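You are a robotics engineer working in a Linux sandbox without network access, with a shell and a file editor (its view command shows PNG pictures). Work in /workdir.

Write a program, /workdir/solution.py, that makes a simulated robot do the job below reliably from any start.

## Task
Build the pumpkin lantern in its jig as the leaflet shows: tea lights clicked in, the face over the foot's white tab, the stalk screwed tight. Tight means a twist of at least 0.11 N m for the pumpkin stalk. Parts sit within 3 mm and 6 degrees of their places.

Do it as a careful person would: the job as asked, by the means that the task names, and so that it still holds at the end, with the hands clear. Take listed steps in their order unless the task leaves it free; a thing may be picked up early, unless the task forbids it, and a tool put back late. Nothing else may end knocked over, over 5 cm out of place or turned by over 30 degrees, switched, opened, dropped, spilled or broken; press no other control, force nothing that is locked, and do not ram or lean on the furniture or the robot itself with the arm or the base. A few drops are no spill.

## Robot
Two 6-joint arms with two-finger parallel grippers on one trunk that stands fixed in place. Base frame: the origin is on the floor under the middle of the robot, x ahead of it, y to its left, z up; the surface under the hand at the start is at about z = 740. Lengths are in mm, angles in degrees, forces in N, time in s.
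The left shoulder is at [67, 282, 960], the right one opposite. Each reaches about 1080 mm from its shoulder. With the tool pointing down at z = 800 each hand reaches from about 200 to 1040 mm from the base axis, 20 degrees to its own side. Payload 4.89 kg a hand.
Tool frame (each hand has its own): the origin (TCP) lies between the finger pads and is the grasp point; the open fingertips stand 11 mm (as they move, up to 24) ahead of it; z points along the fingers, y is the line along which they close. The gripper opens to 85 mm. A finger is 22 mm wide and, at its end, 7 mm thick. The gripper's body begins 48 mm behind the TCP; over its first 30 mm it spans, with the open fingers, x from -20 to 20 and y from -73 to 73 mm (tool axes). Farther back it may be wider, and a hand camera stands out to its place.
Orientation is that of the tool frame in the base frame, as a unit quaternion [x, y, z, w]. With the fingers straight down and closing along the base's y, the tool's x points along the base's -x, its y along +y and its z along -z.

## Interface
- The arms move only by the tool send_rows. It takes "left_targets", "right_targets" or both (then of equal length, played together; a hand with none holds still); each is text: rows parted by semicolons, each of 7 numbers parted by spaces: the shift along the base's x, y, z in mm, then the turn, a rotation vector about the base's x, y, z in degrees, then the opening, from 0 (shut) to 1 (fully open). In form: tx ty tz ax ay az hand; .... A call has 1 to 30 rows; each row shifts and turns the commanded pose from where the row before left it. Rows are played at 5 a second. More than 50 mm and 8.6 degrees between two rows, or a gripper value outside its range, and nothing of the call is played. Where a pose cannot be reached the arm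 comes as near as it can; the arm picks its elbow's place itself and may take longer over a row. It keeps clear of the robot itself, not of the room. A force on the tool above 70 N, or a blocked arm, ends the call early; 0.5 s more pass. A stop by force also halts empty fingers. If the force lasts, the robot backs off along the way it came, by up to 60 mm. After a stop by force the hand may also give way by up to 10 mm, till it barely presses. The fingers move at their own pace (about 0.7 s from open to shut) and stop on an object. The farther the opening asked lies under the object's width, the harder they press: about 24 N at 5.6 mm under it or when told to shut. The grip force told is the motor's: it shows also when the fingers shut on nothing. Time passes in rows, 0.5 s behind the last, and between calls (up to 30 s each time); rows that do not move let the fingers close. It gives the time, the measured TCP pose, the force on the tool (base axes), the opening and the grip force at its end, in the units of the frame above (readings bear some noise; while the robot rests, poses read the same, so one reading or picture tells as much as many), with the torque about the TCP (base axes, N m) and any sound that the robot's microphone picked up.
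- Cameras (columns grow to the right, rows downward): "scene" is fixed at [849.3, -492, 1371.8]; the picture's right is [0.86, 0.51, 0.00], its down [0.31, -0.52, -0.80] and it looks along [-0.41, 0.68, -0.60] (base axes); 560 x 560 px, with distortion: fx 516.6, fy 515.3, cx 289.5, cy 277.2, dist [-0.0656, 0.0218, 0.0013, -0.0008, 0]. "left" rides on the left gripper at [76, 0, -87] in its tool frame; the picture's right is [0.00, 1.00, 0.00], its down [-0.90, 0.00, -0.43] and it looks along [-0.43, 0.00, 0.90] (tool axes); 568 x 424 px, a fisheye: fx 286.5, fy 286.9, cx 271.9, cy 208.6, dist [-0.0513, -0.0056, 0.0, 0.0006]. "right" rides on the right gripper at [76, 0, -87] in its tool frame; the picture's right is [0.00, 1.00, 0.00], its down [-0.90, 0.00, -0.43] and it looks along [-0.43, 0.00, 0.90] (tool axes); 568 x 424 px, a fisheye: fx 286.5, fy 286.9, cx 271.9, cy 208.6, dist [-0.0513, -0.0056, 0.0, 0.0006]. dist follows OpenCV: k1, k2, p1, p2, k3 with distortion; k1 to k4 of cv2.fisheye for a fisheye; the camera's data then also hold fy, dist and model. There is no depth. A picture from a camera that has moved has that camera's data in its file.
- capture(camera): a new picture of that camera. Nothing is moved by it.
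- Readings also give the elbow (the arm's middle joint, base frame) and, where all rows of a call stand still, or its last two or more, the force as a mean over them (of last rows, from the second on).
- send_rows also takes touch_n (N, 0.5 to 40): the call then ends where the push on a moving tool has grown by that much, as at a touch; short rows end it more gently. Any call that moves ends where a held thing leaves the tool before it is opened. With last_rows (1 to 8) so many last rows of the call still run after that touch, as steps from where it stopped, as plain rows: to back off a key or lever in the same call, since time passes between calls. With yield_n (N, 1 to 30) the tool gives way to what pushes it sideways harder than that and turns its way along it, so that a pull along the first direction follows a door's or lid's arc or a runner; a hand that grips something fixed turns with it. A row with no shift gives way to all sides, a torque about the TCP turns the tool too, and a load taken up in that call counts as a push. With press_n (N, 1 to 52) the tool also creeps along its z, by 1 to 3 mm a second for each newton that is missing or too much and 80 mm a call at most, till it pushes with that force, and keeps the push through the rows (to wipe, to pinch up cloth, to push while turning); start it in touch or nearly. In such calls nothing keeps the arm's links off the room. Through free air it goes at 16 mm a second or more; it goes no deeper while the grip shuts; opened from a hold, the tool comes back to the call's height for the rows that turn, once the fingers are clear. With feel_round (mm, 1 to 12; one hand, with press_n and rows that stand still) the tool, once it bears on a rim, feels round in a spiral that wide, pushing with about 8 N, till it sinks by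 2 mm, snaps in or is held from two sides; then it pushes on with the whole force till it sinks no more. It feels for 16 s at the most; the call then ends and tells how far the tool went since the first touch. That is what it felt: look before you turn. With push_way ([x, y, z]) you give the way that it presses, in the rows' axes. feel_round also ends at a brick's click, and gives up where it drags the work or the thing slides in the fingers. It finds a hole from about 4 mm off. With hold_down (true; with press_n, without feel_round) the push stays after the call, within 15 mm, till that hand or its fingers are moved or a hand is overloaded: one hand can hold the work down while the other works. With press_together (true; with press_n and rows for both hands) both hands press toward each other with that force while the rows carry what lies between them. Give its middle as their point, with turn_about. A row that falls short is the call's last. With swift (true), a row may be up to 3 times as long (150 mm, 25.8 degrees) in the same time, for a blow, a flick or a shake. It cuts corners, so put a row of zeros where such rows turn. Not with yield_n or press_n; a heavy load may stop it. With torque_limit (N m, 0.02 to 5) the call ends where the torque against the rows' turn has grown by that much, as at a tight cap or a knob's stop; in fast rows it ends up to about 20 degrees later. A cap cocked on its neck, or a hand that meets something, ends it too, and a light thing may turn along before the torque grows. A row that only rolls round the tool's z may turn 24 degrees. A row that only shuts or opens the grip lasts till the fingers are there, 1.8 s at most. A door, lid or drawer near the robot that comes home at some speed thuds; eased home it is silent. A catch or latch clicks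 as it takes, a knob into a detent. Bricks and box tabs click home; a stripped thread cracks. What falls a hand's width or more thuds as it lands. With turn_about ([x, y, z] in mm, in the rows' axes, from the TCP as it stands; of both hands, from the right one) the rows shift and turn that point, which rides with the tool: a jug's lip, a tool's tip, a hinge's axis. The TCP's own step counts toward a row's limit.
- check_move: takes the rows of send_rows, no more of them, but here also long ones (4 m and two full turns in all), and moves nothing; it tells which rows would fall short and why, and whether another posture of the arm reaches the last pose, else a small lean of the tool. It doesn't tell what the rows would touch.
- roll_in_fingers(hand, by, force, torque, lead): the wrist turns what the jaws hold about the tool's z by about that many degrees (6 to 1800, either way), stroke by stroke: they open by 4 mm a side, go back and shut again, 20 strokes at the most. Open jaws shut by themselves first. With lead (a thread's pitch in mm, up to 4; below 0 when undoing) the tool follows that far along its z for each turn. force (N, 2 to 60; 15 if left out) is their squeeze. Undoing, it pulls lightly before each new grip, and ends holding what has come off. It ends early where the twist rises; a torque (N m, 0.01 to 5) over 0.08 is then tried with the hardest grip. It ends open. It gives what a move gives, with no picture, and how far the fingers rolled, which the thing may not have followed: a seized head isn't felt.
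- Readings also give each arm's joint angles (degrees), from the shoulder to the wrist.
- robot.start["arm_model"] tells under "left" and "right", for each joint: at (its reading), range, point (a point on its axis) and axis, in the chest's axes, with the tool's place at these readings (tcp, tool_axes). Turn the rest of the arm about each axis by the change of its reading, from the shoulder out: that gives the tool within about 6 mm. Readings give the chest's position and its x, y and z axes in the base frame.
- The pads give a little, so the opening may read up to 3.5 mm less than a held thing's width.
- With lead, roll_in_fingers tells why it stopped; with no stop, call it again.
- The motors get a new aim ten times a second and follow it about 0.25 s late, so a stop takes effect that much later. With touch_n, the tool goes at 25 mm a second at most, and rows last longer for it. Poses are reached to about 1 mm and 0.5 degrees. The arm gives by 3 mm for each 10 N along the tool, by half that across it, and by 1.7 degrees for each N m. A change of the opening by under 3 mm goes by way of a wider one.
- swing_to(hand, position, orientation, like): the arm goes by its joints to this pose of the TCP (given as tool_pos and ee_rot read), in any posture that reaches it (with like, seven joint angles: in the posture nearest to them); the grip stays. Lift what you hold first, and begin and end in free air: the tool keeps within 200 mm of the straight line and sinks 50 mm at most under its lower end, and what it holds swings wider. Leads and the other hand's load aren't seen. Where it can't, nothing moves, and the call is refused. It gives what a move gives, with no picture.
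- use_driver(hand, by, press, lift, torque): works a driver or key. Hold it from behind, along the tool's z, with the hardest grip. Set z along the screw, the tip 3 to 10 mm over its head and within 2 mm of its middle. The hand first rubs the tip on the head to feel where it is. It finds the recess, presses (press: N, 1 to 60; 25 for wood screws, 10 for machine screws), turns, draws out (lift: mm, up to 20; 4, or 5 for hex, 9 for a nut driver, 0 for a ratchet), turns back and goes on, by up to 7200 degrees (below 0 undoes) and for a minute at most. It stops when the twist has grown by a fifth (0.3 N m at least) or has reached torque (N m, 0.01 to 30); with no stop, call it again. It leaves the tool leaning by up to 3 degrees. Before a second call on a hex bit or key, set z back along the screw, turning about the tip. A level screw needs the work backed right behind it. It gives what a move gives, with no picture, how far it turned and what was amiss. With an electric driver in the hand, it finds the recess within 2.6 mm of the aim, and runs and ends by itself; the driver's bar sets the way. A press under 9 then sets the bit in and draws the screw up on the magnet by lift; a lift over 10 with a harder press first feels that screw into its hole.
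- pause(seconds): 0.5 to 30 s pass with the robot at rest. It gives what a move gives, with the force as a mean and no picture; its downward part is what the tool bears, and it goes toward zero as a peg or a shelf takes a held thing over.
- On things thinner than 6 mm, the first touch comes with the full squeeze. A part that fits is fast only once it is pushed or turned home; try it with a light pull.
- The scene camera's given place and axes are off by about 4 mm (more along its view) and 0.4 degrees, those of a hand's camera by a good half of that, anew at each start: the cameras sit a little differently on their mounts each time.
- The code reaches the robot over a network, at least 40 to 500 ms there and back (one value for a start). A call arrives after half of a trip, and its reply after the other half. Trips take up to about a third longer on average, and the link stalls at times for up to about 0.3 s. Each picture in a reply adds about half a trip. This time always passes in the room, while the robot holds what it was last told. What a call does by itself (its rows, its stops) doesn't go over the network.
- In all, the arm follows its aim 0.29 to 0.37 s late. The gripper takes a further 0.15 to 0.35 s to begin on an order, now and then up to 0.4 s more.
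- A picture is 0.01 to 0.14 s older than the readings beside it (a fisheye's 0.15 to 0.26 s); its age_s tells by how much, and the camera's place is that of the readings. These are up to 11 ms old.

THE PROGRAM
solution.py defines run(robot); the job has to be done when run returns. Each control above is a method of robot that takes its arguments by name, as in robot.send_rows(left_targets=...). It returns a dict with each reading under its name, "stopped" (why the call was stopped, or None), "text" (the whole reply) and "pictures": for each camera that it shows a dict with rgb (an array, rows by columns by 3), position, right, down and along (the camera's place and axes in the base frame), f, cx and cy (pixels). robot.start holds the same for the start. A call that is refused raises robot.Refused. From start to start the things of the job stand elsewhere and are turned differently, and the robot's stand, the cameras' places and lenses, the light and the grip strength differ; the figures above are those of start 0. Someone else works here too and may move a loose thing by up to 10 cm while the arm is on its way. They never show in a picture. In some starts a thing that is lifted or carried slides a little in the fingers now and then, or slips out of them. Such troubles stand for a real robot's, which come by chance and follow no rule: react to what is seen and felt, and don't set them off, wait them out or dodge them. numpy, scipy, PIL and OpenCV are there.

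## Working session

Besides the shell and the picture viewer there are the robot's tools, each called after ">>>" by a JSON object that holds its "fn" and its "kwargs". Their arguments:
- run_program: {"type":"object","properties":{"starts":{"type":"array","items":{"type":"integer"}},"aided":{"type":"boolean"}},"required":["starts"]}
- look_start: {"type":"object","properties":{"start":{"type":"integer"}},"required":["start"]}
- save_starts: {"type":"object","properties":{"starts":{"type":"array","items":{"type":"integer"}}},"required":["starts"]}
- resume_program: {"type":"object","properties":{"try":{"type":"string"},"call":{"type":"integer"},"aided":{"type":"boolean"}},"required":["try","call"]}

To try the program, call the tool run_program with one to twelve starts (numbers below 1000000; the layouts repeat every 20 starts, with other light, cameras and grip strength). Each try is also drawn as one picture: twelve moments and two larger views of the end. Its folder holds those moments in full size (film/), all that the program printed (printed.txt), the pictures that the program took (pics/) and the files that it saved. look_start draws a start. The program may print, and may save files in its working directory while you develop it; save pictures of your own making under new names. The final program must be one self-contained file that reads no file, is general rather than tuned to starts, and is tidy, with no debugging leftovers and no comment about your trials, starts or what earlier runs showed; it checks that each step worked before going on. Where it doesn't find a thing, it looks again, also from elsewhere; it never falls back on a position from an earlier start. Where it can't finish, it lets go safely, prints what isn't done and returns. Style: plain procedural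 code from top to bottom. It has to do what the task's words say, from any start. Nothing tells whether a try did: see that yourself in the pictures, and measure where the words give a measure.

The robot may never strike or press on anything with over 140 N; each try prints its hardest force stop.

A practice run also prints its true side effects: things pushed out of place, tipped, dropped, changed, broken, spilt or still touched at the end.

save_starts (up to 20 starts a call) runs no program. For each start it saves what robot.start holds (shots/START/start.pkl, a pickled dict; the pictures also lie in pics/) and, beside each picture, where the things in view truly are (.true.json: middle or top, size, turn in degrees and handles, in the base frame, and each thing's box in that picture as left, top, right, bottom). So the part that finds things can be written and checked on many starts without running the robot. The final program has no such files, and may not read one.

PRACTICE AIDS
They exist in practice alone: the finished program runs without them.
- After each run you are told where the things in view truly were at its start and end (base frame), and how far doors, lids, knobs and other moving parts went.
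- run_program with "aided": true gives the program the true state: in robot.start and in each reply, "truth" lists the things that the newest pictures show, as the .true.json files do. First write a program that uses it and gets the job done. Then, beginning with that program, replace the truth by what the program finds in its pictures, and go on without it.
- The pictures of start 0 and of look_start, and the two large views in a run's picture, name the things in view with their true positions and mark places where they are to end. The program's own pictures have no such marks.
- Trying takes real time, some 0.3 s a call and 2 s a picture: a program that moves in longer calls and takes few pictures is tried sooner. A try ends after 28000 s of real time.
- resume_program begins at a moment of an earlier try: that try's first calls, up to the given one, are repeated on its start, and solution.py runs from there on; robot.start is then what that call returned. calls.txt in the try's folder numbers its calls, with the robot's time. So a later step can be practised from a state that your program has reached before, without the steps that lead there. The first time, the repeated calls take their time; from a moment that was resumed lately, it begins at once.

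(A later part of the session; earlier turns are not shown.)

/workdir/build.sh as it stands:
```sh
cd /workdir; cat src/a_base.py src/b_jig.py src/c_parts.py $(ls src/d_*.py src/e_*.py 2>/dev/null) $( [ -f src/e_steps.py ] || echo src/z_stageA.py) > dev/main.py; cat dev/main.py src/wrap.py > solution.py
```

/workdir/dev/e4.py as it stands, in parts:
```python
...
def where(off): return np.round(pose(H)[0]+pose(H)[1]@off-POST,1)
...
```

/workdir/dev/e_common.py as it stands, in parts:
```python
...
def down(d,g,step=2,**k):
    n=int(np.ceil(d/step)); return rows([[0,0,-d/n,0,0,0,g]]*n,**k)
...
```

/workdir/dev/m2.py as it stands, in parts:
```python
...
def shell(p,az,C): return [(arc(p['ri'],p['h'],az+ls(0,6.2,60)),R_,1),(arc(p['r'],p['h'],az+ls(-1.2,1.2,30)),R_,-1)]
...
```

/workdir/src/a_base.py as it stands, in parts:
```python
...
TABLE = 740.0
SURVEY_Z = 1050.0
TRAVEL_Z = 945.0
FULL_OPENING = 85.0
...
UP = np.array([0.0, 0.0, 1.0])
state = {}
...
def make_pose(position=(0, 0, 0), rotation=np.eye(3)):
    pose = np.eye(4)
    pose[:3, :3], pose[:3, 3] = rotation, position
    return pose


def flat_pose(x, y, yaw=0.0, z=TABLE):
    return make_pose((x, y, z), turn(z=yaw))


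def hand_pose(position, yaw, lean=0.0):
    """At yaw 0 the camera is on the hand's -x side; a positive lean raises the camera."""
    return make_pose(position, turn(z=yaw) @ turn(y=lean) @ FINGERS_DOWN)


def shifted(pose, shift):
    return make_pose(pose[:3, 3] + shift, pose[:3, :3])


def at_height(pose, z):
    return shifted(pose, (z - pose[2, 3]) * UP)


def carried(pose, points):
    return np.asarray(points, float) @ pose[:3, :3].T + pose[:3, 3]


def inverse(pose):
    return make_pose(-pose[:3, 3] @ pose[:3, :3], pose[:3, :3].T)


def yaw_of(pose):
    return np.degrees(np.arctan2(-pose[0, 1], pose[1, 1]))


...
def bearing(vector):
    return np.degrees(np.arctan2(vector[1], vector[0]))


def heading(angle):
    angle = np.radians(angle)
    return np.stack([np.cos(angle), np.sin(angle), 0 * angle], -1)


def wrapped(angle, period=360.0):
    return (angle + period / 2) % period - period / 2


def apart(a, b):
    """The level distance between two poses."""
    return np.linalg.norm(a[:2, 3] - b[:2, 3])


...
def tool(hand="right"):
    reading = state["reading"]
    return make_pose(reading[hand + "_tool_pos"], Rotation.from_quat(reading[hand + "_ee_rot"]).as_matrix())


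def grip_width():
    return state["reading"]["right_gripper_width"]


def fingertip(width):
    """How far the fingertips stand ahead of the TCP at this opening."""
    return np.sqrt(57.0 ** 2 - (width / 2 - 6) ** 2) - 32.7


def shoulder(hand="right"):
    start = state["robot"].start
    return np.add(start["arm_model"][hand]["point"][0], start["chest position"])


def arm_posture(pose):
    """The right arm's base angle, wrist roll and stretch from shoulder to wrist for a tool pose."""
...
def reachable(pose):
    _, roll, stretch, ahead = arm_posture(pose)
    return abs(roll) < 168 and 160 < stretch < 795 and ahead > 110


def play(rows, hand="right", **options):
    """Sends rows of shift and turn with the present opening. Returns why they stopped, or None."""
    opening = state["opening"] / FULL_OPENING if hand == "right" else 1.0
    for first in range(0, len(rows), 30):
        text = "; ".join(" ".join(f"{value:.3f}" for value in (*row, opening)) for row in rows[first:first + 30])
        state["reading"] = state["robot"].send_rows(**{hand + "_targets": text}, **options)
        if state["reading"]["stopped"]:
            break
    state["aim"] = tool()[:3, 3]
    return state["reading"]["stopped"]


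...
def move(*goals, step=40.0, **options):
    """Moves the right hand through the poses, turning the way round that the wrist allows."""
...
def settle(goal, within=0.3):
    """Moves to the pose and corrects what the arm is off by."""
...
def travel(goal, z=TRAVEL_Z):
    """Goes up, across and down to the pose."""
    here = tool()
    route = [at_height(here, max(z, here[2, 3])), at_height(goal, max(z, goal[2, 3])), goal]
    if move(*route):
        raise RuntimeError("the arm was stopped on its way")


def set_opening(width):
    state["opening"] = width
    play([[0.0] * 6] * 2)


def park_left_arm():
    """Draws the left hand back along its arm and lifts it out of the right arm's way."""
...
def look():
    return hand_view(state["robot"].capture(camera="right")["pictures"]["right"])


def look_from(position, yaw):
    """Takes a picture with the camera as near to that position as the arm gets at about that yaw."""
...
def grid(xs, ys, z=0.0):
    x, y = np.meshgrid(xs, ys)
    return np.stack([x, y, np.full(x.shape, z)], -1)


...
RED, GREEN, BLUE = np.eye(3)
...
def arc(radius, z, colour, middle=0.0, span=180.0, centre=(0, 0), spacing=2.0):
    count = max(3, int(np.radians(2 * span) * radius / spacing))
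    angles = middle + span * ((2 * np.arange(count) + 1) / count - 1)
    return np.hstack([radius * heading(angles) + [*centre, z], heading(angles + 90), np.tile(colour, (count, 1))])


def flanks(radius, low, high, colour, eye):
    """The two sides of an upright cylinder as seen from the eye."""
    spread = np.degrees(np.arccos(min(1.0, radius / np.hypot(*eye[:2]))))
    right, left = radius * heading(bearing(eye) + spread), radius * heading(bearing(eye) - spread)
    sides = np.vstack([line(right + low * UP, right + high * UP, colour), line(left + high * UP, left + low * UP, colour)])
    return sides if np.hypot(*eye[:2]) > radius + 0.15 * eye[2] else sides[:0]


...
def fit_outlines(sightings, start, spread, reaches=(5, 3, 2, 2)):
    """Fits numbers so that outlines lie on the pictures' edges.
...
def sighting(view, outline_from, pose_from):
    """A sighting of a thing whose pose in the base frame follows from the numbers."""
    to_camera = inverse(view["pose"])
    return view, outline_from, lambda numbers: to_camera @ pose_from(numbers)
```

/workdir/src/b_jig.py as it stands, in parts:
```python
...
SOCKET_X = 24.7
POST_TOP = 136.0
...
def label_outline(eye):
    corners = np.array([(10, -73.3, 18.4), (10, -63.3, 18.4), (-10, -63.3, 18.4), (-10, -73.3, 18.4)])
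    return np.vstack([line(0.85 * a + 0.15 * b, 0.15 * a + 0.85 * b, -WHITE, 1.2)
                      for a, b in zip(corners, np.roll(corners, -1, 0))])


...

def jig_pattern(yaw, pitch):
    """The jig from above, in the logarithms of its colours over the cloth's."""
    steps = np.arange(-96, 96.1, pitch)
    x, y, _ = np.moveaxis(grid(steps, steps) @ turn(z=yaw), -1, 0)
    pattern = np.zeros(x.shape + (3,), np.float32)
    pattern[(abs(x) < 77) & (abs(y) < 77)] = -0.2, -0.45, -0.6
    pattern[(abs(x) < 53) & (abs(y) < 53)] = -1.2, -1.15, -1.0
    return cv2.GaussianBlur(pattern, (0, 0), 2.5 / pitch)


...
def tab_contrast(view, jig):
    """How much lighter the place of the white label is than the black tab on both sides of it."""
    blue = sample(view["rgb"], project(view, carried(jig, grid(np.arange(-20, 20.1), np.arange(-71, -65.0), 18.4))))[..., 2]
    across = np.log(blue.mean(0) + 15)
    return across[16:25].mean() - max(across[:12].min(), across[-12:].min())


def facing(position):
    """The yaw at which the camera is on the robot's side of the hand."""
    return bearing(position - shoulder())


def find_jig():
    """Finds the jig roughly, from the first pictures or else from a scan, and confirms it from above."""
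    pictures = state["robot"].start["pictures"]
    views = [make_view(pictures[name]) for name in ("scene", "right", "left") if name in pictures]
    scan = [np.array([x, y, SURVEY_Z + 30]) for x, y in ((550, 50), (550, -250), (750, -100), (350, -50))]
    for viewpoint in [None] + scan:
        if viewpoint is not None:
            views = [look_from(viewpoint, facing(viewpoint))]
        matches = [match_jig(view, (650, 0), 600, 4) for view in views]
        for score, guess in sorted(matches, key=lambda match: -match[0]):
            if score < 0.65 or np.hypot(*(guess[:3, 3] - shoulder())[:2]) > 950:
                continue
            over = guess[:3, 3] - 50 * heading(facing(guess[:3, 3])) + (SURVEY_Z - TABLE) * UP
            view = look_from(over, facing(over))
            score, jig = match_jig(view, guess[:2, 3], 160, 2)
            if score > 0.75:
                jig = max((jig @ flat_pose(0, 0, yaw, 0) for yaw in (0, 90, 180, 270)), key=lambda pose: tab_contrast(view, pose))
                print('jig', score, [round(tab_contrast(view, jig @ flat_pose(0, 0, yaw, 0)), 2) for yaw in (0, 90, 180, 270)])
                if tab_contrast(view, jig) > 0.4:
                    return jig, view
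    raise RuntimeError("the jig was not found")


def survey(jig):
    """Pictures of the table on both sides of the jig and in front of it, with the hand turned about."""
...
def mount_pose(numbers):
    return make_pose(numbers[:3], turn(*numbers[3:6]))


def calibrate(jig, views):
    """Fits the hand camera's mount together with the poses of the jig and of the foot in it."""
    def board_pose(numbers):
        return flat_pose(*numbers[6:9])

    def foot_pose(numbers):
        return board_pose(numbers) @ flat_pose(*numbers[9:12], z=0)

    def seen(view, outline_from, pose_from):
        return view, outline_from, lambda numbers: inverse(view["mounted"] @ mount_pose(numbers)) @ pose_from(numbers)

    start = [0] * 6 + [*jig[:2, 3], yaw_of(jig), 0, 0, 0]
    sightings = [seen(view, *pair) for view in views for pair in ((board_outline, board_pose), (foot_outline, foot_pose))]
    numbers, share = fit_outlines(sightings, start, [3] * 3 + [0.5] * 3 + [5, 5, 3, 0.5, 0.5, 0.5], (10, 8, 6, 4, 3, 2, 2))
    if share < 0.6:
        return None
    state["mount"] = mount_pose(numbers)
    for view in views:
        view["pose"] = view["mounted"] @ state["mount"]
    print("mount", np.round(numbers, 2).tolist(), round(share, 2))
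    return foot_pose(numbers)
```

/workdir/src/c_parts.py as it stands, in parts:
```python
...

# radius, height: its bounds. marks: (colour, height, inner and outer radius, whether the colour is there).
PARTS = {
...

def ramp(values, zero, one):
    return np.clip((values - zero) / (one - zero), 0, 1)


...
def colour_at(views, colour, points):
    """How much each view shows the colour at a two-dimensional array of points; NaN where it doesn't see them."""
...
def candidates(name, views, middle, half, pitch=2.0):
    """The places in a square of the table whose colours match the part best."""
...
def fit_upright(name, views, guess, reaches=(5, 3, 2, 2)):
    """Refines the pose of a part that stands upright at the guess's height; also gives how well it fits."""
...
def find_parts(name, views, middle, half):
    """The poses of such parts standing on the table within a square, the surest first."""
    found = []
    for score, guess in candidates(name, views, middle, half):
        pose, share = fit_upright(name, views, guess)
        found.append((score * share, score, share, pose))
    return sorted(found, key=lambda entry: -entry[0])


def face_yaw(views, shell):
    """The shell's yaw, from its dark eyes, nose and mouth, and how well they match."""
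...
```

```bash
cd /workdir; python3 - <<'E'
s=open('src/c_parts.py').read()
a=s.index('# radius, height: its bounds.'); b=s.index('def ramp(')
s=s[:a]+'''# width: across the place where it is gripped. grip: the fingertips' height above its underside.
# ledge: the height of what lies under the fingertips. lean: the hand's lean while it is put in.
# marks: (colour, height, inner radius, outer radius, whether the colour is there or absent).
PARTS = {
    "tea light": dict(radius=18, width=36, grip=10.5, ledge=6, lean=12, outline=tea_light_outline,
                      marks=[("flame", 27, 0, 3, True), ("white", 20, 9, 16, True), ("flame", 20, 9, 30, False)]),
    "shell": dict(radius=68, width=57.5, grip=83, ledge=80, lean=0, outline=shell_outline,
                  marks=[("orange", 55, 32, 58, True), ("orange", 40, 72, 84, False)]),
    "lid": dict(radius=29, width=57, grip=7.5, ledge=0, lean=0, outline=lid_outline,
                marks=[("orange", 15, 8, 27, True), ("orange", 12, 32, 42, False)]),
    "collar": dict(radius=28, width=22, grip=4, ledge=2, lean=0, outline=collar_outline,
                   marks=[("green", 3, 7, 16, True), ("green", 2, 28, 38, False)]),
    "stalk": dict(radius=13, width=25, grip=12, ledge=0, lean=0, outline=stalk_outline,
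                  marks=[("brown", 16, 0, 11, True), ("brown", 16, 17, 28, False)]),
}


'''+s[b:]
s=s.replace('''    found = []
    for score, guess in candidates(name, views, middle, half):
        pose, share = fit_upright(name, views, guess)
        found.append((score * share, score, share, pose))
    return sorted(found, key=lambda entry: -entry[0])
''','''    least_score, least_share = (0.8, 0.55) if name == "shell" else (0.4, 0.72)
    found = []
    for score, guess in candidates(name, views, middle, half):
        pose, share = fit_upright(name, views, guess)
        print("   cand", name, np.round(pose[:2, 3], 1), round(score, 2), round(share, 2)) if score * share > 0.42 else 0  # DEV
        if score > least_score and share > least_share and apart(pose, state["foot"]) > 80:
            found.append((score * share, pose))
    return [pose for _, pose in sorted(found, key=lambda entry: -entry[0])]
''')
open('src/c_parts.py','w').write(s)
s=open('src/a_base.py').read()
s=s.replace('''        if state["reading"]["stopped"]:
            break
''','''        state["heard"] += str(state["reading"].get("heard", ""))
        if state["reading"]["stopped"]:
            break
''')
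open('src/a_base.py','w').write(s)
s=open('src/b_jig.py').read()
s=s.replace('''def jig_pattern(''','''def covered_foot_outline(eye):
    return np.vstack([label_outline(eye), flanks(3.8, 126, 135, RED, eye),
                      arc(3.4, POST_TOP, RED, bearing(eye) + 180, 60, spacing=0.7)])


def jig_pattern(''')
s=s.replace("                print('jig', score, [round(tab_contrast(view, jig @ flat_pose(0, 0, yaw, 0)), 2) for yaw in (0, 90, 180, 270)])\n","")
s=s.replace('round(share, 2))\n','round(share, 2))  # DEV\n')
open('src/b_jig.py','w').write(s)
E
cat > src/d_handle.py <<'E'
# ---------------------------------------------------------------- finding a part and taking it up

def look_at(position, side, distance, z=1000.0):
    """A picture of a place on the table, with the camera off to that side of it."""
    return look_from(np.append(position[:2], z) + distance * heading(side), side + 180)


def nearest(poses, place):
    return min(poses, key=lambda pose: apart(pose, place))


def locate(name, expected):
    """Finds a part on the table, near its last known place or else anywhere. Gives its pose and the views."""
    foot = state["foot"]
    if expected is not None:
        place, near_side = expected[:3, 3], facing(expected[:3, 3]) + 180
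        views = [look_at(place, near_side, 50)]
        found = find_parts(name, views, place, 30)
        if found and apart(found[0], expected) < 5:
            return found[0], views
        print(f"The {name} is not where it was; looking around.")
        views += [look_at(place, near_side + side, 110, SURVEY_Z) for side in (50, -50)]
        found = find_parts(name, views, place, 200)
        if found:
            state["survey"] = []
            return nearest(found, expected), views
    state["survey"] = views = survey(foot)
    found = find_parts(name, views, foot[:3, 3], 500)
    if not found:
        raise RuntimeError(f"the {name} was not found standing on the table")
    return found[0], views


def with_face(shell, views):
    """The shell's pose with its true yaw; looks at its other sides if the views don't show the face."""
    views = list(views)
    yaw, match = face_yaw(views, shell)
    for side in (115, -115):
        if match < 0.75:
            views.append(look_at(shell[:3, 3], facing(shell[:3, 3]) + 180 + side, 80, SURVEY_Z))
            yaw, match = face_yaw(views, shell)
    print("   face", yaw, round(match, 2))  # DEV
    return flat_pose(*shell[:2, 3], yaw)


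def openness(views, points):
    """For each point, from 0 to 1: whether some view sees the bare cloth through it."""
    return np.nan_to_num(np.fmax.reduce(colour_at(views, "cloth", points)), nan=0.0)


def approach_width(name):
    return PARTS[name]["width"] + 17


def hand_points(width):
    """Points a little outside the open hand, in the tool frame."""
    half, tip = width / 2, fingertip(width)
    section = [(half + 2, tip), (half + 11, tip), (half + 17, tip - 14), (half + 28, tip - 34), (78, -55), (78, -85)]
    points = [(x, side * y, z) for y, z in section for x in (-16, 0, 16) for side in (-1, 1)]
    points += [(x, y, z) for x, z in ((-60, -80), (62, -80), (82, -80), (104, -84), (104, -116)) for y in (-18, 0, 18)]
    return np.array(points, float)


def grasp_pose(name, part, yaw, lean):
    """The tool's pose for gripping an upright part, with a leaning finger's low corner clear of the ledge."""
    spec = PARTS[name]
    pose = hand_pose(part[:3, 3] + spec["grip"] * UP, yaw, lean)
    room = (spec["grip"] - spec["ledge"] - 1) / max(np.sin(np.radians(abs(lean))), 1e-6)
    return make_pose(carried(pose, (np.sign(lean) * max(0, 11 - room), 0, -fingertip(spec["width"]))), pose[:3, :3])


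def workable(pose, rise=TRAVEL_Z):
    return reachable(pose) and reachable(at_height(pose, max(rise, pose[2, 3])))


def carry_height(name):
    return TRAVEL_Z + 45 * (name == "shell")


def choose_grasp(name, part, views, seat):
    """The grasp that keeps the hand farthest from other things, and whether the part can be put in with it."""
    spec, options = PARTS[name], []
    for lean in (spec["lean"], 8, -8, 16, -16, 24, -24, 32, -32):
        for change in range(-160, 161, 10):
            pose = grasp_pose(name, part, facing(part[:3, 3]) + change, lean)
            direct = lean == spec["lean"] and seating_pose(name, seat, inverse(pose) @ part) is not None
            if workable(pose, carry_height(name)):
                options.append((pose, direct, abs(change) / 200 + (0 if direct else 4 + abs(lean) / 8)))
    if not options:
        raise RuntimeError(f"the {name} is out of reach")
    points = np.array([carried(pose, hand_points(approach_width(name))) for pose, _, _ in options])
    fresh = openness(views, points)
    ever = np.maximum(fresh, openness(state["survey"] or views, points))
    beside = np.linalg.norm(points[..., :2] - part[:2, 3], axis=-1) > spec["radius"] + 6
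    low = points[..., 2] < TABLE + 45
    costs = (beside * np.where(low, 1 - fresh, 0.8 * (1 - ever) + 0.05 * (1 - fresh))).sum(1) + [cost for _, _, cost in options]
    print("   grasp", name, "cost", round(costs.min(), 2), "yaw", round(yaw_of(options[np.argmin(costs)][0])), "direct", options[np.argmin(costs)][1])  # DEV
    return options[np.argmin(costs)][:2]


def holding(name):
    return state["opening"] == 0 and abs(grip_width() - PARTS[name]["width"]) < 4


def let_go(name):
    set_opening(approach_width(name) - 5)
    if move(at_height(tool(), max(TRAVEL_Z, tool()[2, 3] + 30))):
        raise RuntimeError("the hand could not draw back")


def grasp(name, part, pose):
    """Grips the part with about that tool pose. Gives the part's pose in the tool frame, or None."""
    state["opening"] = approach_width(name)
    travel(shifted(pose, 50 * UP))
    seen, share = fit_upright(name, [look()], part, (8, 5, 3, 2, 2))
    print("   hover", np.round(seen[:2, 3], 2), round(share, 2))  # DEV
    if share < 0.6 or apart(seen, part) > 6:
        return None
    pose = shifted(pose, seen[:3, 3] - part[:3, 3])
    settle(shifted(pose, 36 * UP), within=1.0)
    if move(pose, step=4, touch_n=4):
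        return None
    settle(pose, within=0.5)
    set_opening(0)
    if not holding(name):
        let_go(name)
        return None
    across = tool()[:3, 1] * [1, 1, 0]
    centred = shifted(seen, across * (across @ (tool()[:3, 3] - seen[:3, 3])))
    view = look()
    gripped, share = fit_upright(name, [view], centred, (4, 3, 2, 2))
    print("   gripped", np.round(inverse(tool())[:3, :3] @ (gripped - centred)[:3, 3], 2), round(share, 2), "w", grip_width(), np.round((inverse(tool()) @ gripped)[:3, 3], 2))  # DEV
    held = inverse(tool()) @ (gripped if share > 0.6 and apart(gripped, centred) < 2 else centred)
    state["grip fit"] = fit_held(name, view, held)[0]
    return held


def slid(name, held, numbers):
    """The held pose after a shift and a turn about the place where the part is gripped."""
    pivot = make_pose(carried(held, (0, 0, PARTS[name]["grip"] + 4)))
    return pivot @ mount_pose(numbers) @ inverse(pivot) @ held


def fit_held(name, view, held):
    seen = sighting(view, PARTS[name]["outline"], lambda numbers: view["tool"] @ slid(name, held, numbers))
    return fit_outlines([seen], np.zeros(6), (1.5, 0.3, 1.5, 0.5, 3, 3 if name == "collar" else 1e-3), (12, 8, 5, 3, 2, 2))


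def check_hold(name, held):
    """The part's pose in the fingers now, or None if it can't be made out."""
    numbers, share = fit_held(name, look(), held)
    change = numbers - state["grip fit"]
    print("   hold", np.round(change, 2).tolist(), round(share, 2), "w", grip_width())  # DEV
    if share < 0.5:
        return None
    if np.abs(change[:3]).max() < 1 and np.abs(change[3:]).max() < 2.5:
        return held
    return slid(name, held, change)


def carry(name, goal):
    """Carries the held part to the tool pose. False if it has left the fingers."""
    here = tool()
    z = carry_height(name)
    stopped = move(at_height(here, max(z, here[2, 3])), at_height(goal, max(z, goal[2, 3])), goal, step=30)
    if stopped:
        play([[0.0] * 6] * 4)
        if holding(name):
            raise RuntimeError(f"the arm was stopped while carrying the {name}")
    return holding(name)


def free_spot(name, views, near):
    """A bare place on the table where the hand can grip the part from above."""
    steps = np.arange(-260, 260.1, 5)
    points = grid(near[0, 3] + steps, near[1, 3] + steps, TABLE + 3)
    room = 5 * ndimage.distance_transform_edt(np.pad(openness(views, points) > 0.3, 1))[1:-1, 1:-1]
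    reach = np.linalg.norm(points[..., :2] - shoulder()[:2], axis=-1)
    score = np.minimum(room - PARTS[name]["radius"], 60) - 0.05 * np.linalg.norm(points - near[:3, 3], axis=-1)
    score[(reach < 330) | (reach > 830)] = -np.inf
    return flat_pose(*points.reshape(-1, 3)[np.argmax(score), :2])


def put_down(name, held, spot):
    """Stands the held part on the table at the spot and lets go. Gives where it is then expected."""
    goals = [spot @ flat_pose(0, 0, yaw, 0) @ inverse(held) for yaw in range(0, 360, 10)]
    goals = [goal for goal in goals if workable(goal, carry_height(name))] or goals
    goal = min(goals, key=lambda pose: abs(wrapped(yaw_of(pose) - yaw_of(tool()))))
    if carry(name, shifted(goal, 45 * UP)):
        move(shifted(goal, 8 * UP), step=4, touch_n=3) or move(shifted(goal, -12 * UP), step=1, touch_n=3)
    place = at_height(tool() @ held, TABLE)
    let_go(name)
    return place


E
cat > src/e_steps.py <<'E'
# ---------------------------------------------------------------- putting the parts in

SEARCH = [radius * heading(360.0 * k / count) for radius, count in ((0, 1), (0.9, 6), (1.8, 9), (2.7, 12)) for k in range(count)]


def seating_pose(name, seat, held):
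    """The tool's pose that brings the held part onto its seat, or None if there is none within reach."""
    if name == "shell":
        yaws = [0]
    elif name == "collar":
        yaws = range(0, 360, 72)
    else:
        yaws = range(0, 360, 4)
    goals = [seat @ flat_pose(0, 0, yaw, 0) @ inverse(held) for yaw in yaws]
    if name == "tea light":
        outward = bearing(seat[:3, 3] - state["foot"][:3, 3])
        goals = sorted(goals, key=lambda pose: abs(wrapped(yaw_of(pose) - outward)))[:7]
    else:
        goals = sorted(goals, key=lambda pose: abs(arm_posture(pose)[1] + 155 * (name == "stalk")))
    return next((goal for goal in goals if workable(goal, carry_height(name))), None)


def lower_into(name, goal):
    """Lowers the held part till it is seated. Where it meets a rim, lifts it a little and tries beside."""
    stuck_at, tried, offset, middle = np.inf, 0, np.zeros(3), np.zeros(3)
    for _ in range(45):
        touched = move(shifted(goal, offset - 4 * UP), step=0.8, touch_n=2.5)
        above = tool()[2, 3] - goal[2, 3]
        print("   lower", np.round(offset[:2], 1), "off", np.round((tool() - goal)[:3, 3], 2), bool(touched), state["heard"])  # DEV
        if not holding(name):
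            return False
        if above < 2 or "snap" in state["heard"]:
            return True
        if above < stuck_at - 3:
            stuck_at, tried, middle = above, 0, offset
        tried += 1
        if tried == len(SEARCH):
            break
        move(shifted(tool(), 2 * UP))
        offset = middle + SEARCH[tried]
        settle(shifted(goal, offset + (above + 2) * UP), within=0.4)
    return False


def press_home(force):
    move(shifted(tool(), -8 * UP), step=0.6, touch_n=force)


def screw_on(goal):
    """Sets the held stalk on the post and turns it till the thread draws it down."""
    for offset in SEARCH[:1] + SEARCH[7:16:2]:
        settle(shifted(goal, offset + 4 * UP))
        if not move(shifted(goal, offset - 10 * UP), step=0.8, touch_n=3) or not holding("stalk"):
            return False
        play([[0.0] * 6] * 3, press_n=5)
        before = tool()[2, 3]
        stroke = 160 - arm_posture(tool())[1]
        stopped = play([[0, 0, 0, 0, 0, -stroke / 28]] * 28, press_n=5, torque_limit=0.15)
        print("   stroke", round(stroke), "touch", round(before - goal[2, 3], 2), "sank", round(before - tool()[2, 3], 2), stopped)  # DEV
        if before - tool()[2, 3] > 0.7:
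            return True
        play([[0, 0, 0, 0, 0, (arm_posture(tool())[1] - arm_posture(goal)[1]) / 28]] * 28)
        if move(shifted(tool(), 6 * UP), step=1, touch_n=4):
            return True
    return False


def tighten(held):
    """Turns the stalk down its thread till it is tight."""
    bottom = (tool() @ held)[2, 3] - TABLE
    set_opening(PARTS["stalk"]["width"] + 10)
    for _ in range(6):
        axis = at_height(state["foot"], TABLE + max(bottom - 3, STALK_SEAT))
        settle(grasp_pose("stalk", axis, facing(axis[:3, 3]), 0))
        state["reading"] = state["robot"].roll_in_fingers(hand="right", by=1440, force=15, torque=0.15, lead=THREAD_PITCH)
        state["aim"] = tool()[:3, 3]
        bottom -= THREAD_PITCH * state["reading"].get("fingers rolled", 0) / 360
        print("   rolled", state["reading"].get("fingers rolled"), round(bottom, 1), state["reading"]["stopped"], state["reading"].get("heard"))  # DEV
        if "torque" in (state["reading"]["stopped"] or ""):
            return True
    return False


def inspect(covered):
    """A picture from the tab's side. The foot has play in the jig, so its pose is measured anew."""
    foot = state["foot"]
    view = look_at(foot[:3, 3], yaw_of(foot) - 90, 150 if covered else 70, 960.0)
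    seen = sighting(view, covered_foot_outline if covered else foot_outline, lambda numbers: flat_pose(*numbers))
    numbers, share = fit_outlines([seen], [*foot[:2, 3], yaw_of(foot)], (1, 1, 1), (4, 3, 2, 2))
    print("   foot", np.round(numbers, 2), round(share, 2))  # DEV
    if share > 0.6:
        state["foot"] = flat_pose(*numbers)
    return view


def sits_right(name, seat):
    view = inspect(covered=name != "tea light")
    seat = state["foot"] @ seat
    pose, share = fit_upright(name, [view], seat)
    turned = 0.0
    if name == "shell":
        turned = wrapped(face_yaw([view], pose)[0] - yaw_of(seat))
    elif name == "collar":
        turned = wrapped(yaw_of(pose) - yaw_of(seat), 72)
    print("   sits", name, np.round((inverse(seat) @ pose)[:2, 3], 2), round(share, 2), "turned", round(turned, 1))  # DEV
    return share > 0.5 and apart(pose, seat) < 2.5 and abs(turned) < 4


def put_in(name, seat, held):
    """Takes the held part to its seat and puts it in. False if it is still in the hand, or lost."""
    entry = {"tea light": 12, "shell": 34}.get(name, TABLE + POST_TOP + 4 - seat[2, 3])
    if not carry(name, at_height(seating_pose(name, seat, held), carry_height(name))):
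        return False
    held = check_hold(name, held)
    goal = None if held is None else seating_pose(name, seat, held)
    if goal is None:
        return False
    state["heard"] = ""
    settle(at_height(goal, max(carry_height(name) - 15, goal[2, 3] + entry)), within=1.0)
    if move(shifted(goal, entry * UP), step=5, touch_n=4) or not settle(shifted(goal, entry * UP)):
        return False
    if name == "stalk":
        return screw_on(goal) and tighten(held)
    if not lower_into(name, goal):
        return False
    press_home(8 if name == "tea light" else 4)
    print("   home", np.round((tool() - goal)[:3, 3], 2), state["heard"])  # DEV
    return True


def build_step(name, seat, expected):
    """Fetches a part and puts it in; the seat is its pose in the foot's frame."""
    for _ in range(8):
        print(name, "t", state["reading"]["t"])  # DEV
        part, views = locate(name, expected)
        if name == "shell":
            part = with_face(part, views + state["survey"])
        expected = part
        pose, direct = choose_grasp(name, part, views, state["foot"] @ seat)
        held = grasp(name, part, pose)
        if held is None:
            continue
        if not direct:
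            expected = put_down(name, held, free_spot(name, views, part))
            continue
        if put_in(name, state["foot"] @ seat, held):
            let_go(name)
            if sits_right(name, seat):
                return
            raise RuntimeError(f"the {name} does not sit right")
        if holding(name):
            expected = put_down(name, held, part)
        else:
            print(f"The {name} slipped out of the fingers.")
            expected = tool()
    raise RuntimeError(f"the {name} could not be put in")


STALK_SEAT = 125.0
THREAD_PITCH = 1.25
STEPS = [("tea light", flat_pose(SOCKET_X, 0, z=16)), ("tea light", flat_pose(-SOCKET_X, 0, z=16)),
         ("shell", flat_pose(0, 0, z=14)), ("lid", flat_pose(0, 0, z=101)),
         ("collar", flat_pose(0, 0, z=116)), ("stalk", flat_pose(0, 0, z=POST_TOP))]


def run(robot):
    state.update(robot=robot, reading=robot.start, opening=FULL_OPENING, mount=np.eye(4), heard="")
    state["aim"] = tool()[:3, 3]
    park_left_arm()
    jig, view = find_jig()
    state["survey"] = [view] + survey(jig)
    state["foot"] = calibrate(jig, state["survey"])
    places = {name: find_parts(name, state["survey"], jig[:3, 3], 500) for name in PARTS}
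    for name, seat in STEPS:
        build_step(name, seat if name != "stalk" else seat, places[name].pop(0) if places[name] else None)
    print("done")
E
sh build.sh
```

```text
(no output)
```

>>> {"fn": "run_program", "kwargs": {"starts": [0,1,2,3], "aided": true}}

```text
start 0: the program ran to its end; ended at 1617 s after 1065 calls; force stops 0; side effects: none; picture: runs/011_start0/film.png
truly, at the start (base frame, mm): pumpkin shell middle [463.0, 272.0, 786.0], turned -10.0 degrees; pumpkin lid middle [428.0, 84.0, 748.0], turned 122.0 degrees; leaf collar middle [584.0, -50.0, 744.0], turned 114.0 degrees; tea light middle [662.0, -89.0, 759.0], turned -173.0 degrees; tea light middle [716.0, -33.0, 759.0], turned 58.0 degrees; pumpkin stalk middle [485.0, 3.0, 756.0], turned -135.0 degrees; ball of twine middle [522.0, 418.0, 776.0], turned -46.0 degrees; ghost middle [813.0, -233.0, 778.0], turned -45.0 degrees; lantern foot middle [588.0, 143.0, 811.0], turned -45.0 degrees; house side middle [866.0, -180.0, 779.0], turned -45.0 degrees; leaflet middle [792.0, 275.0, 873.0], turned -49.0 degrees; door gable middle [919.0, -127.0, 811.0], turned -45.0 degrees; slotted block middle [866.0, -180.0, 748.0], turned -45.0 degrees
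truly, at the end (base frame, mm): pumpkin shell middle [463.0, 272.0, 786.0], turned -10.0 degrees; pumpkin lid middle [428.0, 84.0, 748.0], turned 122.0 degrees; leaf collar middle [584.0, -50.0, 744.0], turned 114.0 degrees; tea light middle [665.0, -88.0, 759.0], turned 147.0 degrees; tea light middle [719.0, -33.0, 759.0], turned 48.0 degrees; pumpkin stalk middle [485.0, 3.0, 756.0], turned -135.0 degrees; door gable middle [919.0, -127.0, 811.0], turned -45.0 degrees; house side middle [866.0, -180.0, 779.0], turned -45.0 degrees; ghost middle [813.0, -233.0, 778.0], turned -45.0 degrees; slotted block middle [866.0, -180.0, 748.0], turned -45.0 degrees; lantern foot middle [588.0, 142.0, 811.0], turned -45.0 degrees; leaflet middle [792.0, 275.0, 873.0], turned -49.0 degrees; house roof middle [916.0, -407.0, 789.0], turned -45.0 degrees
True 
   lower [-0.  -2.7] off [ 0.05 -2.59 15.37] True 
   lower [ 1.4 -2.3] off [ 1.45 -1.99 15.47] True 
   lower [ 2.3 -1.4] off [ 2.35 -0.99 15.57] True 
tea light t 1380.8
   cand tea light [720.3 -32.2] 0.9 0.64
The tea light is not where it was; looking around.
   cand tea light [719.6 -31.9] 0.83 0.81
   cand tea light [665.7 -87.3] 0.81 0.78
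   grasp tea light cost 0.07 yaw 20 direct True
   hover [719.65 -32.04] 0.7
   gripped [0.93 0.39 0.19] 0.76 w 35.8 [-1.14  0.45 33.57]
   hold [5.7, 0.29, -5.33, 0.04, -11.02, -0.0] 0.68 w 35.8
   lower [0. 0.] off [-0.12  0.37  9.97] True 
   lower [0.9 0. ] off [ 0.78  0.47 11.97] True 
   lower [0.5 0.8] off [ 0.58  1.77 12.17] True 
   lower [-0.4  0.8] off [-0.02  0.77  9.97] True 
   lower [-0.9  0. ] off [-1.02  0.57 10.17] True 
   lower [-0.5 -0.8] off [-0.22 -0.13 10.77] True 
   lower [ 0.5 -0.8] off [ 0.28 -0.73 12.87] True 
   lower [1.8 0. ] off [ 1.48  0.17 14.67] True 
   lower [1.4 1.2] off [ 1.48  2.37 14.17] True 
   lower [0.3 1.8] off [ 0.78  1.37 10.77] True 
   lower [-0.9  1.6] off [-0.42  1.37 10.17] True 
   lower [-1.7  0.6] off [-1.02  0.67 10.37] True 
   lower [-1.7 -0.6] off [-1.42 -0.33 12.97] True 
   lower [-0.9 -1.6] off [-1.12 -1.33 14.97] True 
   lower [ 0.3 -1.8] off [ 0.28 -2.03 15.97] True 
   lower [ 1.4 -1.2] off [ 0.28 -0.23 12.27] True 
   lower [2.7 0. ] off [ 1.88  0.57 14.67] True 
   lower [2.3 1.3] off [ 2.38  2.07 15.27] True 
   lower [1.4 2.3] off [ 1.38  1.87 13.77] True 
   lower [0.  2.7] off [-0.12  2.97 12.47] True 
   lower [-1.3  2.3] off [-0.62  2.17 10.87] True 
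   lower [-2.3  1.3] off [-2.32  1.57 11.97] True 
   lower [-2.7  0. ] off [-2.32  0.07 13.77] True 
   lower [-2.3 -1.4] off [-2.02 -0.93 14.77] True 
   lower [-1.4 -2.3] off [-0.32 -1.93 15.67] True 
   lower [-0.  -2.7] off [-0.02 -1.83 15.77] True 
   lower [ 1.4 -2.3] off [ 0.98 -1.83 16.17] True 
   lower [ 2.3 -1.4] off [ 2.48 -0.53 16.27] True 
Traceback (most recent call last):
  File "solution.py", line 1065, in run
    _run(L)
    ~~~~^^^
  File "solution.py", line 1037, in run
    build_step(name, seat if name != "stalk" else seat, places[name].pop(0) if places[name] else None)
    ~~~~~~~~~~^^^^^^^^^^^^^^^^^^^^^^^^^^^^^^^^^^^^^^^^^^^^^^^^^^^^^^^^^^^^^^^^^^^^^^^^^^^^^^^^^^^^^^^^
  File "solution.py", line 1018, in build_step
    raise RuntimeError(f"the {name} could not be put in")
RuntimeError: the tea light could not be put in

wall 2166 cpu 28 sim 1617 calls 1065 pics 53

start 1: the program ran to its end; ended at 807 s after 453 calls; force stops 0; side effects: none; picture: runs/011_start1/film.png
truly, at the start (base frame, mm): pumpkin shell middle [409.0, 108.0, 786.0], turned 122.0 degrees; pumpkin lid middle [478.0, -59.0, 748.0], turned -101.0 degrees; leaf collar middle [564.0, -105.0, 744.0], turned 42.0 degrees; tea light middle [608.0, -191.0, 759.0], turned 172.0 degrees; tea light middle [659.0, -116.0, 759.0], turned 86.0 degrees; pumpkin stalk middle [760.0, -270.0, 756.0], turned -14.0 degrees; ball of twine middle [554.0, 302.0, 776.0], turned -49.0 degrees; lantern foot middle [624.0, 37.0, 811.0], turned -45.0 degrees; ball of twine middle [343.0, 598.0, 1067.0], turned -85.0 degrees
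truly, at the end (base frame, mm): pumpkin shell middle [409.0, 108.0, 786.0], turned 122.0 degrees; pumpkin lid middle [478.0, -59.0, 748.0], turned -101.0 degrees; leaf collar middle [564.0, -105.0, 744.0], turned 42.0 degrees; tea light middle [605.0, -198.0, 759.0], turned 132.0 degrees; tea light middle [657.0, -120.0, 759.0], turned 135.0 degrees; pumpkin stalk middle [760.0, -270.0, 756.0], turned -14.0 degrees; lantern foot middle [624.0, 36.0, 811.0], turned -45.0 degrees; ghost middle [849.0, -339.0, 778.0], turned -45.0 degrees; house side middle [902.0, -286.0, 779.0], turned -45.0 degrees; slotted block middle [902.0, -286.0, 748.0], turned -45.0 degrees; door gable middle [955.0, -233.0, 811.0], turned -45.0 degrees
tea light cost 0.65 yaw -93 direct True
   hover [ 657.47 -118.51] 0.93
   gripped [0.24 0.54 0.05] 1.0 w 36.1 [-2.27  0.67 33.49]
   hold [5.24, 0.13, -4.89, 0.69, -12.17, 0.0] 0.83 w 36.1
   lower [0. 0.] off [ 0.26  0.29 10.6 ] True 
   lower [0.9 0. ] off [ 0.86  0.89 10.2 ] True 
   lower [0.5 0.8] off [0.66 1.19 9.9 ] True 
   lower [-0.4  0.8] off [ 0.06  0.89 11.9 ] True 
   lower [-0.9  0. ] off [-0.24  0.59 12.3 ] True 
   lower [-0.5 -0.8] off [-3.40e-01 -1.00e-02  1.41e+01] True 
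   lower [ 0.5 -0.8] off [ 0.56 -0.21 14.6 ] True 
   lower [1.8 0. ] off [ 1.26  0.49 12.5 ] True 
   lower [1.4 1.2] off [0.96 1.29 9.9 ] True 
   lower [0.3 1.8] off [ 0.46  1.69 10.  ] True 
   lower [-0.9  1.6] off [-0.84  1.39 12.  ] True 
   lower [-1.7  0.6] off [-1.44  0.89 13.  ] True 
   lower [-1.7 -0.6] off [-1.54 -0.41 14.7 ] True 
   lower [-0.9 -1.6] off [-0.64 -1.41 15.7 ] True 
   lower [ 0.3 -1.8] off [ 0.46 -1.51 15.9 ] True 
   lower [ 1.4 -1.2] off [ 0.76 -0.61 15.3 ] True 
   lower [2.7 0. ] off [ 2.56  0.39 15.4 ] True 
   lower [2.3 1.3] off [ 1.76  1.69 12.9 ] True 
   lower [1.4 2.3] off [ 1.26  2.39 12.5 ] True 
   lower [0.  2.7] off [ 0.16  2.59 10.5 ] True 
   lower [-1.3  2.3] off [-0.84  2.19 11.6 ] True 
   lower [-2.3  1.3] off [-1.74  1.29 13.1 ] True 
   lower [-2.7  0. ] off [-2.94  0.09 14.7 ] True 
   lower [-2.3 -1.4] off [-2.04 -0.91 15.6 ] True 
   lower [-1.4 -2.3] off [-1.24 -2.21 16.3 ] True 
   lower [-0.  -2.7] off [ 0.26 -2.31 16.8 ] True 
   lower [ 1.4 -2.3] off [ 1.86 -2.71 17.2 ] True 
   lower [ 2.3 -1.4] off [ 1.76 -0.61 15.7 ] True 
tea light t 748.0
   cand tea light [ 655.6 -121.7] 0.65 0.68
The tea light is not where it was; looking around.
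   cand tea light [ 604.  -196.8] 0.6 0.97
   grasp tea light cost 1.03 yaw 102 direct True
   hover [ 604.74 -196.63] 0.72
   gripped [0.3  0.77 0.07] 0.69 w 36.1 [-1.78  0.59 33.95]
   hold [6.7, 0.13, -6.52, -0.24, -8.81, -0.0] 0.78 w 36.1
Traceback (most recent call last):
  File "solution.py", line 1065, in run
    _run(L)
    ~~~~^^^
  File "solution.py", line 1037, in run
    build_step(name, seat if name != "stalk" else seat, places[name].pop(0) if places[name] else None)
    ~~~~~~~~~~^^^^^^^^^^^^^^^^^^^^^^^^^^^^^^^^^^^^^^^^^^^^^^^^^^^^^^^^^^^^^^^^^^^^^^^^^^^^^^^^^^^^^^^^
  File "solution.py", line 1018, in build_step
    raise RuntimeError(f"the {name} could not be put in")
RuntimeError: the tea light could not be put in

wall 1041 cpu 25 sim 807 calls 453 pics 53

start 2: the program ran to its end; ended at 1220 s after 772 calls; force stops 0; side effects: none; picture: runs/011_start2/film.png
truly, at the start (base frame, mm): pumpkin shell middle [366.0, 43.0, 786.0], turned -72.0 degrees; pumpkin lid middle [567.0, -155.0, 748.0], turned 82.0 degrees; leaf collar middle [690.0, -173.0, 744.0], turned 70.0 degrees; tea light middle [489.0, -114.0, 759.0], turned -129.0 degrees; tea light middle [760.0, -51.0, 759.0], turned 121.0 degrees; pumpkin stalk middle [649.0, -282.0, 756.0], turned 26.0 degrees; ghost middle [813.0, -375.0, 778.0], turned -45.0 degrees; house side middle [866.0, -322.0, 779.0], turned -45.0 degrees; ball of twine middle [515.0, 236.0, 776.0], turned -42.0 degrees; door gable middle [919.0, -269.0, 811.0], turned -45.0 degrees; slotted block middle [866.0, -322.0, 748.0], turned -45.0 degrees; lantern foot middle [588.0, 1.0, 811.0], turned -45.0 degrees; house roof middle [916.0, -548.0, 789.0], turned -45.0 degrees
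truly, at the end (base frame, mm): pumpkin shell middle [366.0, 43.0, 786.0], turned -72.0 degrees; pumpkin lid middle [567.0, -155.0, 748.0], turned 82.0 degrees; leaf collar middle [690.0, -173.0, 744.0], turned 70.0 degrees; tea light middle [615.0, -7.0, 775.0], turned 93.0 degrees; tea light middle [755.0, -46.0, 759.0], turned -86.0 degrees; pumpkin stalk middle [649.0, -282.0, 756.0], turned 26.0 degrees; leaflet middle [840.0, 151.0, 873.0], turned -57.0 degrees; lantern foot middle [588.0, 2.0, 811.0], turned -45.0 degrees; door gable middle [919.0, -269.0, 811.0], turned -45.0 degrees; house side middle [866.0, -322.0, 779.0], turned -45.0 degrees; slotted block middle [866.0, -322.0, 748.0], turned -45.0 degrees; ghost middle [813.0, -375.0, 778.0], turned -45.0 degrees; ball of twine middle [515.0, 236.0, 776.0], turned -42.0 degrees
ower [-0.4  0.8] off [ 0.48  0.45 11.81] True 
   lower [-0.9  0. ] off [-0.72 -0.15 14.71] True 
   lower [-0.5 -0.8] off [-0.02 -0.95 14.41] True 
   lower [ 0.5 -0.8] off [ 0.98  0.15 10.71] True 
   lower [1.8 0. ] off [1.68 0.45 9.81] True 
   lower [1.4 1.2] off [ 1.48  1.05 10.11] True 
   lower [0.3 1.8] off [ 0.98  1.55 10.81] True 
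   lower [-0.9  1.6] off [-0.82  1.75 12.51] True 
   lower [-1.7  0.6] off [-0.62  1.05 13.01] True 
   lower [-1.7 -0.6] off [-0.22  0.35 12.31] True 
   lower [-0.9 -1.6] off [-0.32 -1.55 14.81] True 
   lower [ 0.3 -1.8] off [ 0.88 -1.75 13.61] True 
   lower [ 1.4 -1.2] off [ 1.98 -0.45 10.81] True 
   lower [2.7 0. ] off [ 2.78  0.05 12.11] True 
   lower [2.3 1.3] off [ 1.88  1.05 10.01] True 
   lower [1.4 2.3] off [ 1.68  1.75 10.31] True 
   lower [0.  2.7] off [ 0.68  2.05 11.31] True 
   lower [-1.3  2.3] off [-0.82  1.95 13.71] True 
   lower [-2.3  1.3] off [-1.12  1.45 15.41] True 
   lower [-2.7  0. ] off [-2.52 -0.15 16.61] True 
   lower [-2.3 -1.4] off [-2.42 -1.05 16.61] True 
   lower [-1.4 -2.3] off [-1.52 -2.05 15.91] True 
   lower [-0.  -2.7] off [ 0.58 -2.15 14.21] True 
   lower [ 1.4 -2.3] off [ 1.58 -1.45 12.81] True 
   lower [ 2.3 -1.4] off [ 2.48 -0.35 10.61] True 
tea light t 1117.7
   cand tea light [754.5 -45.9] 0.89 0.59
The tea light is not where it was; looking around.
   cand tea light [755.2 -47.3] 0.87 0.82
   grasp tea light cost 2.56 yaw 28 direct True
   hover [755.73 -46.9 ] 0.77
   gripped [0.68 0.39 0.14] 0.79 w 35.3 [-0.94  0.52 33.1 ]
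   hold [5.74, -0.47, -5.11, -0.5, -9.73, -0.0] 0.71 w 35.3
tea light t 1168.9
   cand tea light [755.9 -46.4] 0.8 0.57
The tea light is not where it was; looking around.
   cand tea light [754.7 -46.1] 0.81 0.77
   grasp tea light cost 2.5 yaw 28 direct True
   hover [755.17 -45.51] 0.86
   gripped [0.43 0.49 0.1 ] 0.77 w 35.7 [-1.82  0.29 33.36]
   hold [7.98, -0.12, -6.54, -0.17, -4.36, -0.0] 0.64 w 35.7
Traceback (most recent call last):
  File "solution.py", line 1065, in run
    _run(L)
    ~~~~^^^
  File "solution.py", line 1037, in run
    build_step(name, seat if name != "stalk" else seat, places[name].pop(0) if places[name] else None)
    ~~~~~~~~~~^^^^^^^^^^^^^^^^^^^^^^^^^^^^^^^^^^^^^^^^^^^^^^^^^^^^^^^^^^^^^^^^^^^^^^^^^^^^^^^^^^^^^^^^
  File "solution.py", line 1018, in build_step
    raise RuntimeError(f"the {name} could not be put in")
RuntimeError: the tea light could not be put in

wall 1668 cpu 35 sim 1220 calls 772 pics 90

start 3: the program ran to its end; ended at 835 s after 555 calls; force stops 0; side effects: none; picture: runs/011_start3/film.png
truly, at the start (base frame, mm): pumpkin shell middle [520.0, 265.0, 786.0], turned -55.0 degrees; pumpkin lid middle [291.0, 23.0, 748.0], turned -103.0 degrees; leaf collar middle [497.0, -71.0, 744.0], turned -97.0 degrees; tea light middle [355.0, 141.0, 759.0], turned -40.0 degrees; tea light middle [503.0, -217.0, 759.0], turned -22.0 degrees; pumpkin stalk middle [425.0, -46.0, 756.0], turned -89.0 degrees; door gable middle [560.0, -340.0, 811.0], turned -90.0 degrees; ball of twine middle [649.0, 318.0, 776.0], turned -97.0 degrees; house side middle [485.0, -340.0, 779.0], turned -90.0 degrees; lantern foot middle [517.0, 85.0, 811.0], turned -90.0 degrees; slotted block middle [485.0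, -340.0, 748.0], turned -90.0 degrees; ghost middle [410.0, -340.0, 778.0], turned -90.0 degrees; leaflet middle [844.0, 36.0, 873.0], turned -98.0 degrees
truly, at the end (base frame, mm): pumpkin shell middle [520.0, 265.0, 786.0], turned -55.0 degrees; pumpkin lid middle [291.0, 23.0, 748.0], turned -103.0 degrees; leaf collar middle [497.0, -71.0, 744.0], turned -97.0 degrees; tea light middle [354.0, 140.0, 759.0], turned -51.0 degrees; tea light middle [503.0, -217.0, 759.0], turned -22.0 degrees; pumpkin stalk middle [425.0, -46.0, 756.0], turned -89.0 degrees; lantern foot middle [517.0, 84.0, 811.0], turned -90.0 degrees; ball of twine middle [649.0, 318.0, 776.0], turned -97.0 degrees
wer [0. 0.] off [ 0.11  0.62 10.08] True 
   lower [0.9 0. ] off [ 0.21 -0.18 10.68] True 
   lower [0.5 0.8] off [ 0.51  0.32 10.18] True 
   lower [-0.4  0.8] off [-0.19  1.42 10.08] True 
   lower [-0.9  0. ] off [-0.59  0.12 11.78] True 
   lower [-0.5 -0.8] off [-0.29 -0.58 13.88] True 
   lower [ 0.5 -0.8] off [ 0.81  0.02 14.78] True 
   lower [1.8 0. ] off [ 1.51 -0.38 14.58] True 
   lower [1.4 1.2] off [ 1.01  1.82 10.18] True 
   lower [0.3 1.8] off [ 0.21  2.12 10.38] True 
   lower [-0.9  1.6] off [-0.69  1.72 12.58] True 
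   lower [-1.7  0.6] off [-1.89  0.72 14.58] True 
   lower [-1.7 -0.6] off [-1.19 -0.18 14.38] True 
   lower [-0.9 -1.6] off [-0.39 -1.48 15.88] True 
   lower [ 0.3 -1.8] off [ 1.000e-02 -8.800e-01  1.508e+01] True 
   lower [ 1.4 -1.2] off [ 1.21 -1.28 16.08] True 
   lower [2.7 0. ] off [ 3.01 -0.08 15.98] True 
   lower [2.3 1.3] off [ 0.71  2.62 11.18] True 
   lower [1.4 2.3] off [ 2.01  2.92 12.78] True 
   lower [0.  2.7] off [1.000e-02 2.520e+00 1.278e+01] True 
   lower [-1.3  2.3] off [-1.19  3.12 13.38] True 
   lower [-2.3  1.3] off [-1.79  1.12 14.68] True 
   lower [-2.7  0. ] off [-2.39  0.72 15.28] True 
   lower [-2.3 -1.4] off [-1.89 -1.38 16.48] True 
   lower [-1.4 -2.3] off [-0.89 -1.78 16.58] True 
   lower [-0.  -2.7] off [ 0.61 -2.48 16.88] True 
   lower [ 1.4 -2.3] off [ 1.41 -1.58 16.18] True 
   lower [ 2.3 -1.4] off [ 2.61 -1.68 16.28] True 
tea light t 770.7
   cand tea light [353.6 138.4] 0.89 1.0
   grasp tea light cost 0.38 yaw 62 direct True
   hover [353.09 138.73] 0.77
   gripped [0.48 0.23 0.1 ] 0.63 w 36.0 [-1.85  0.39 32.74]
   hold [6.68, 0.11, -6.05, -0.4, -8.71, -0.0] 0.68 w 36.0
tea light t 818.5
   cand tea light [354.2 139.9] 0.9 0.96
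   grasp tea light cost 0.33 yaw 62 direct True
   hover [354.33 139.67] 0.59
tea light t 828.2
   cand tea light [353.8 139.5] 0.91 1.0
   grasp tea light cost 0.39 yaw 62 direct True
   hover [353.55 139.71] 0.55
Traceback (most recent call last):
  File "solution.py", line 1065, in run
    _run(L)
    ~~~~^^^
  File "solution.py", line 1037, in run
    build_step(name, seat if name != "stalk" else seat, places[name].pop(0) if places[name] else None)
    ~~~~~~~~~~^^^^^^^^^^^^^^^^^^^^^^^^^^^^^^^^^^^^^^^^^^^^^^^^^^^^^^^^^^^^^^^^^^^^^^^^^^^^^^^^^^^^^^^^
  File "solution.py", line 1018, in build_step
    raise RuntimeError(f"the {name} could not be put in")
RuntimeError: the tea light could not be put in

wall 1118 cpu 22 sim 835 calls 555 pics 33
```

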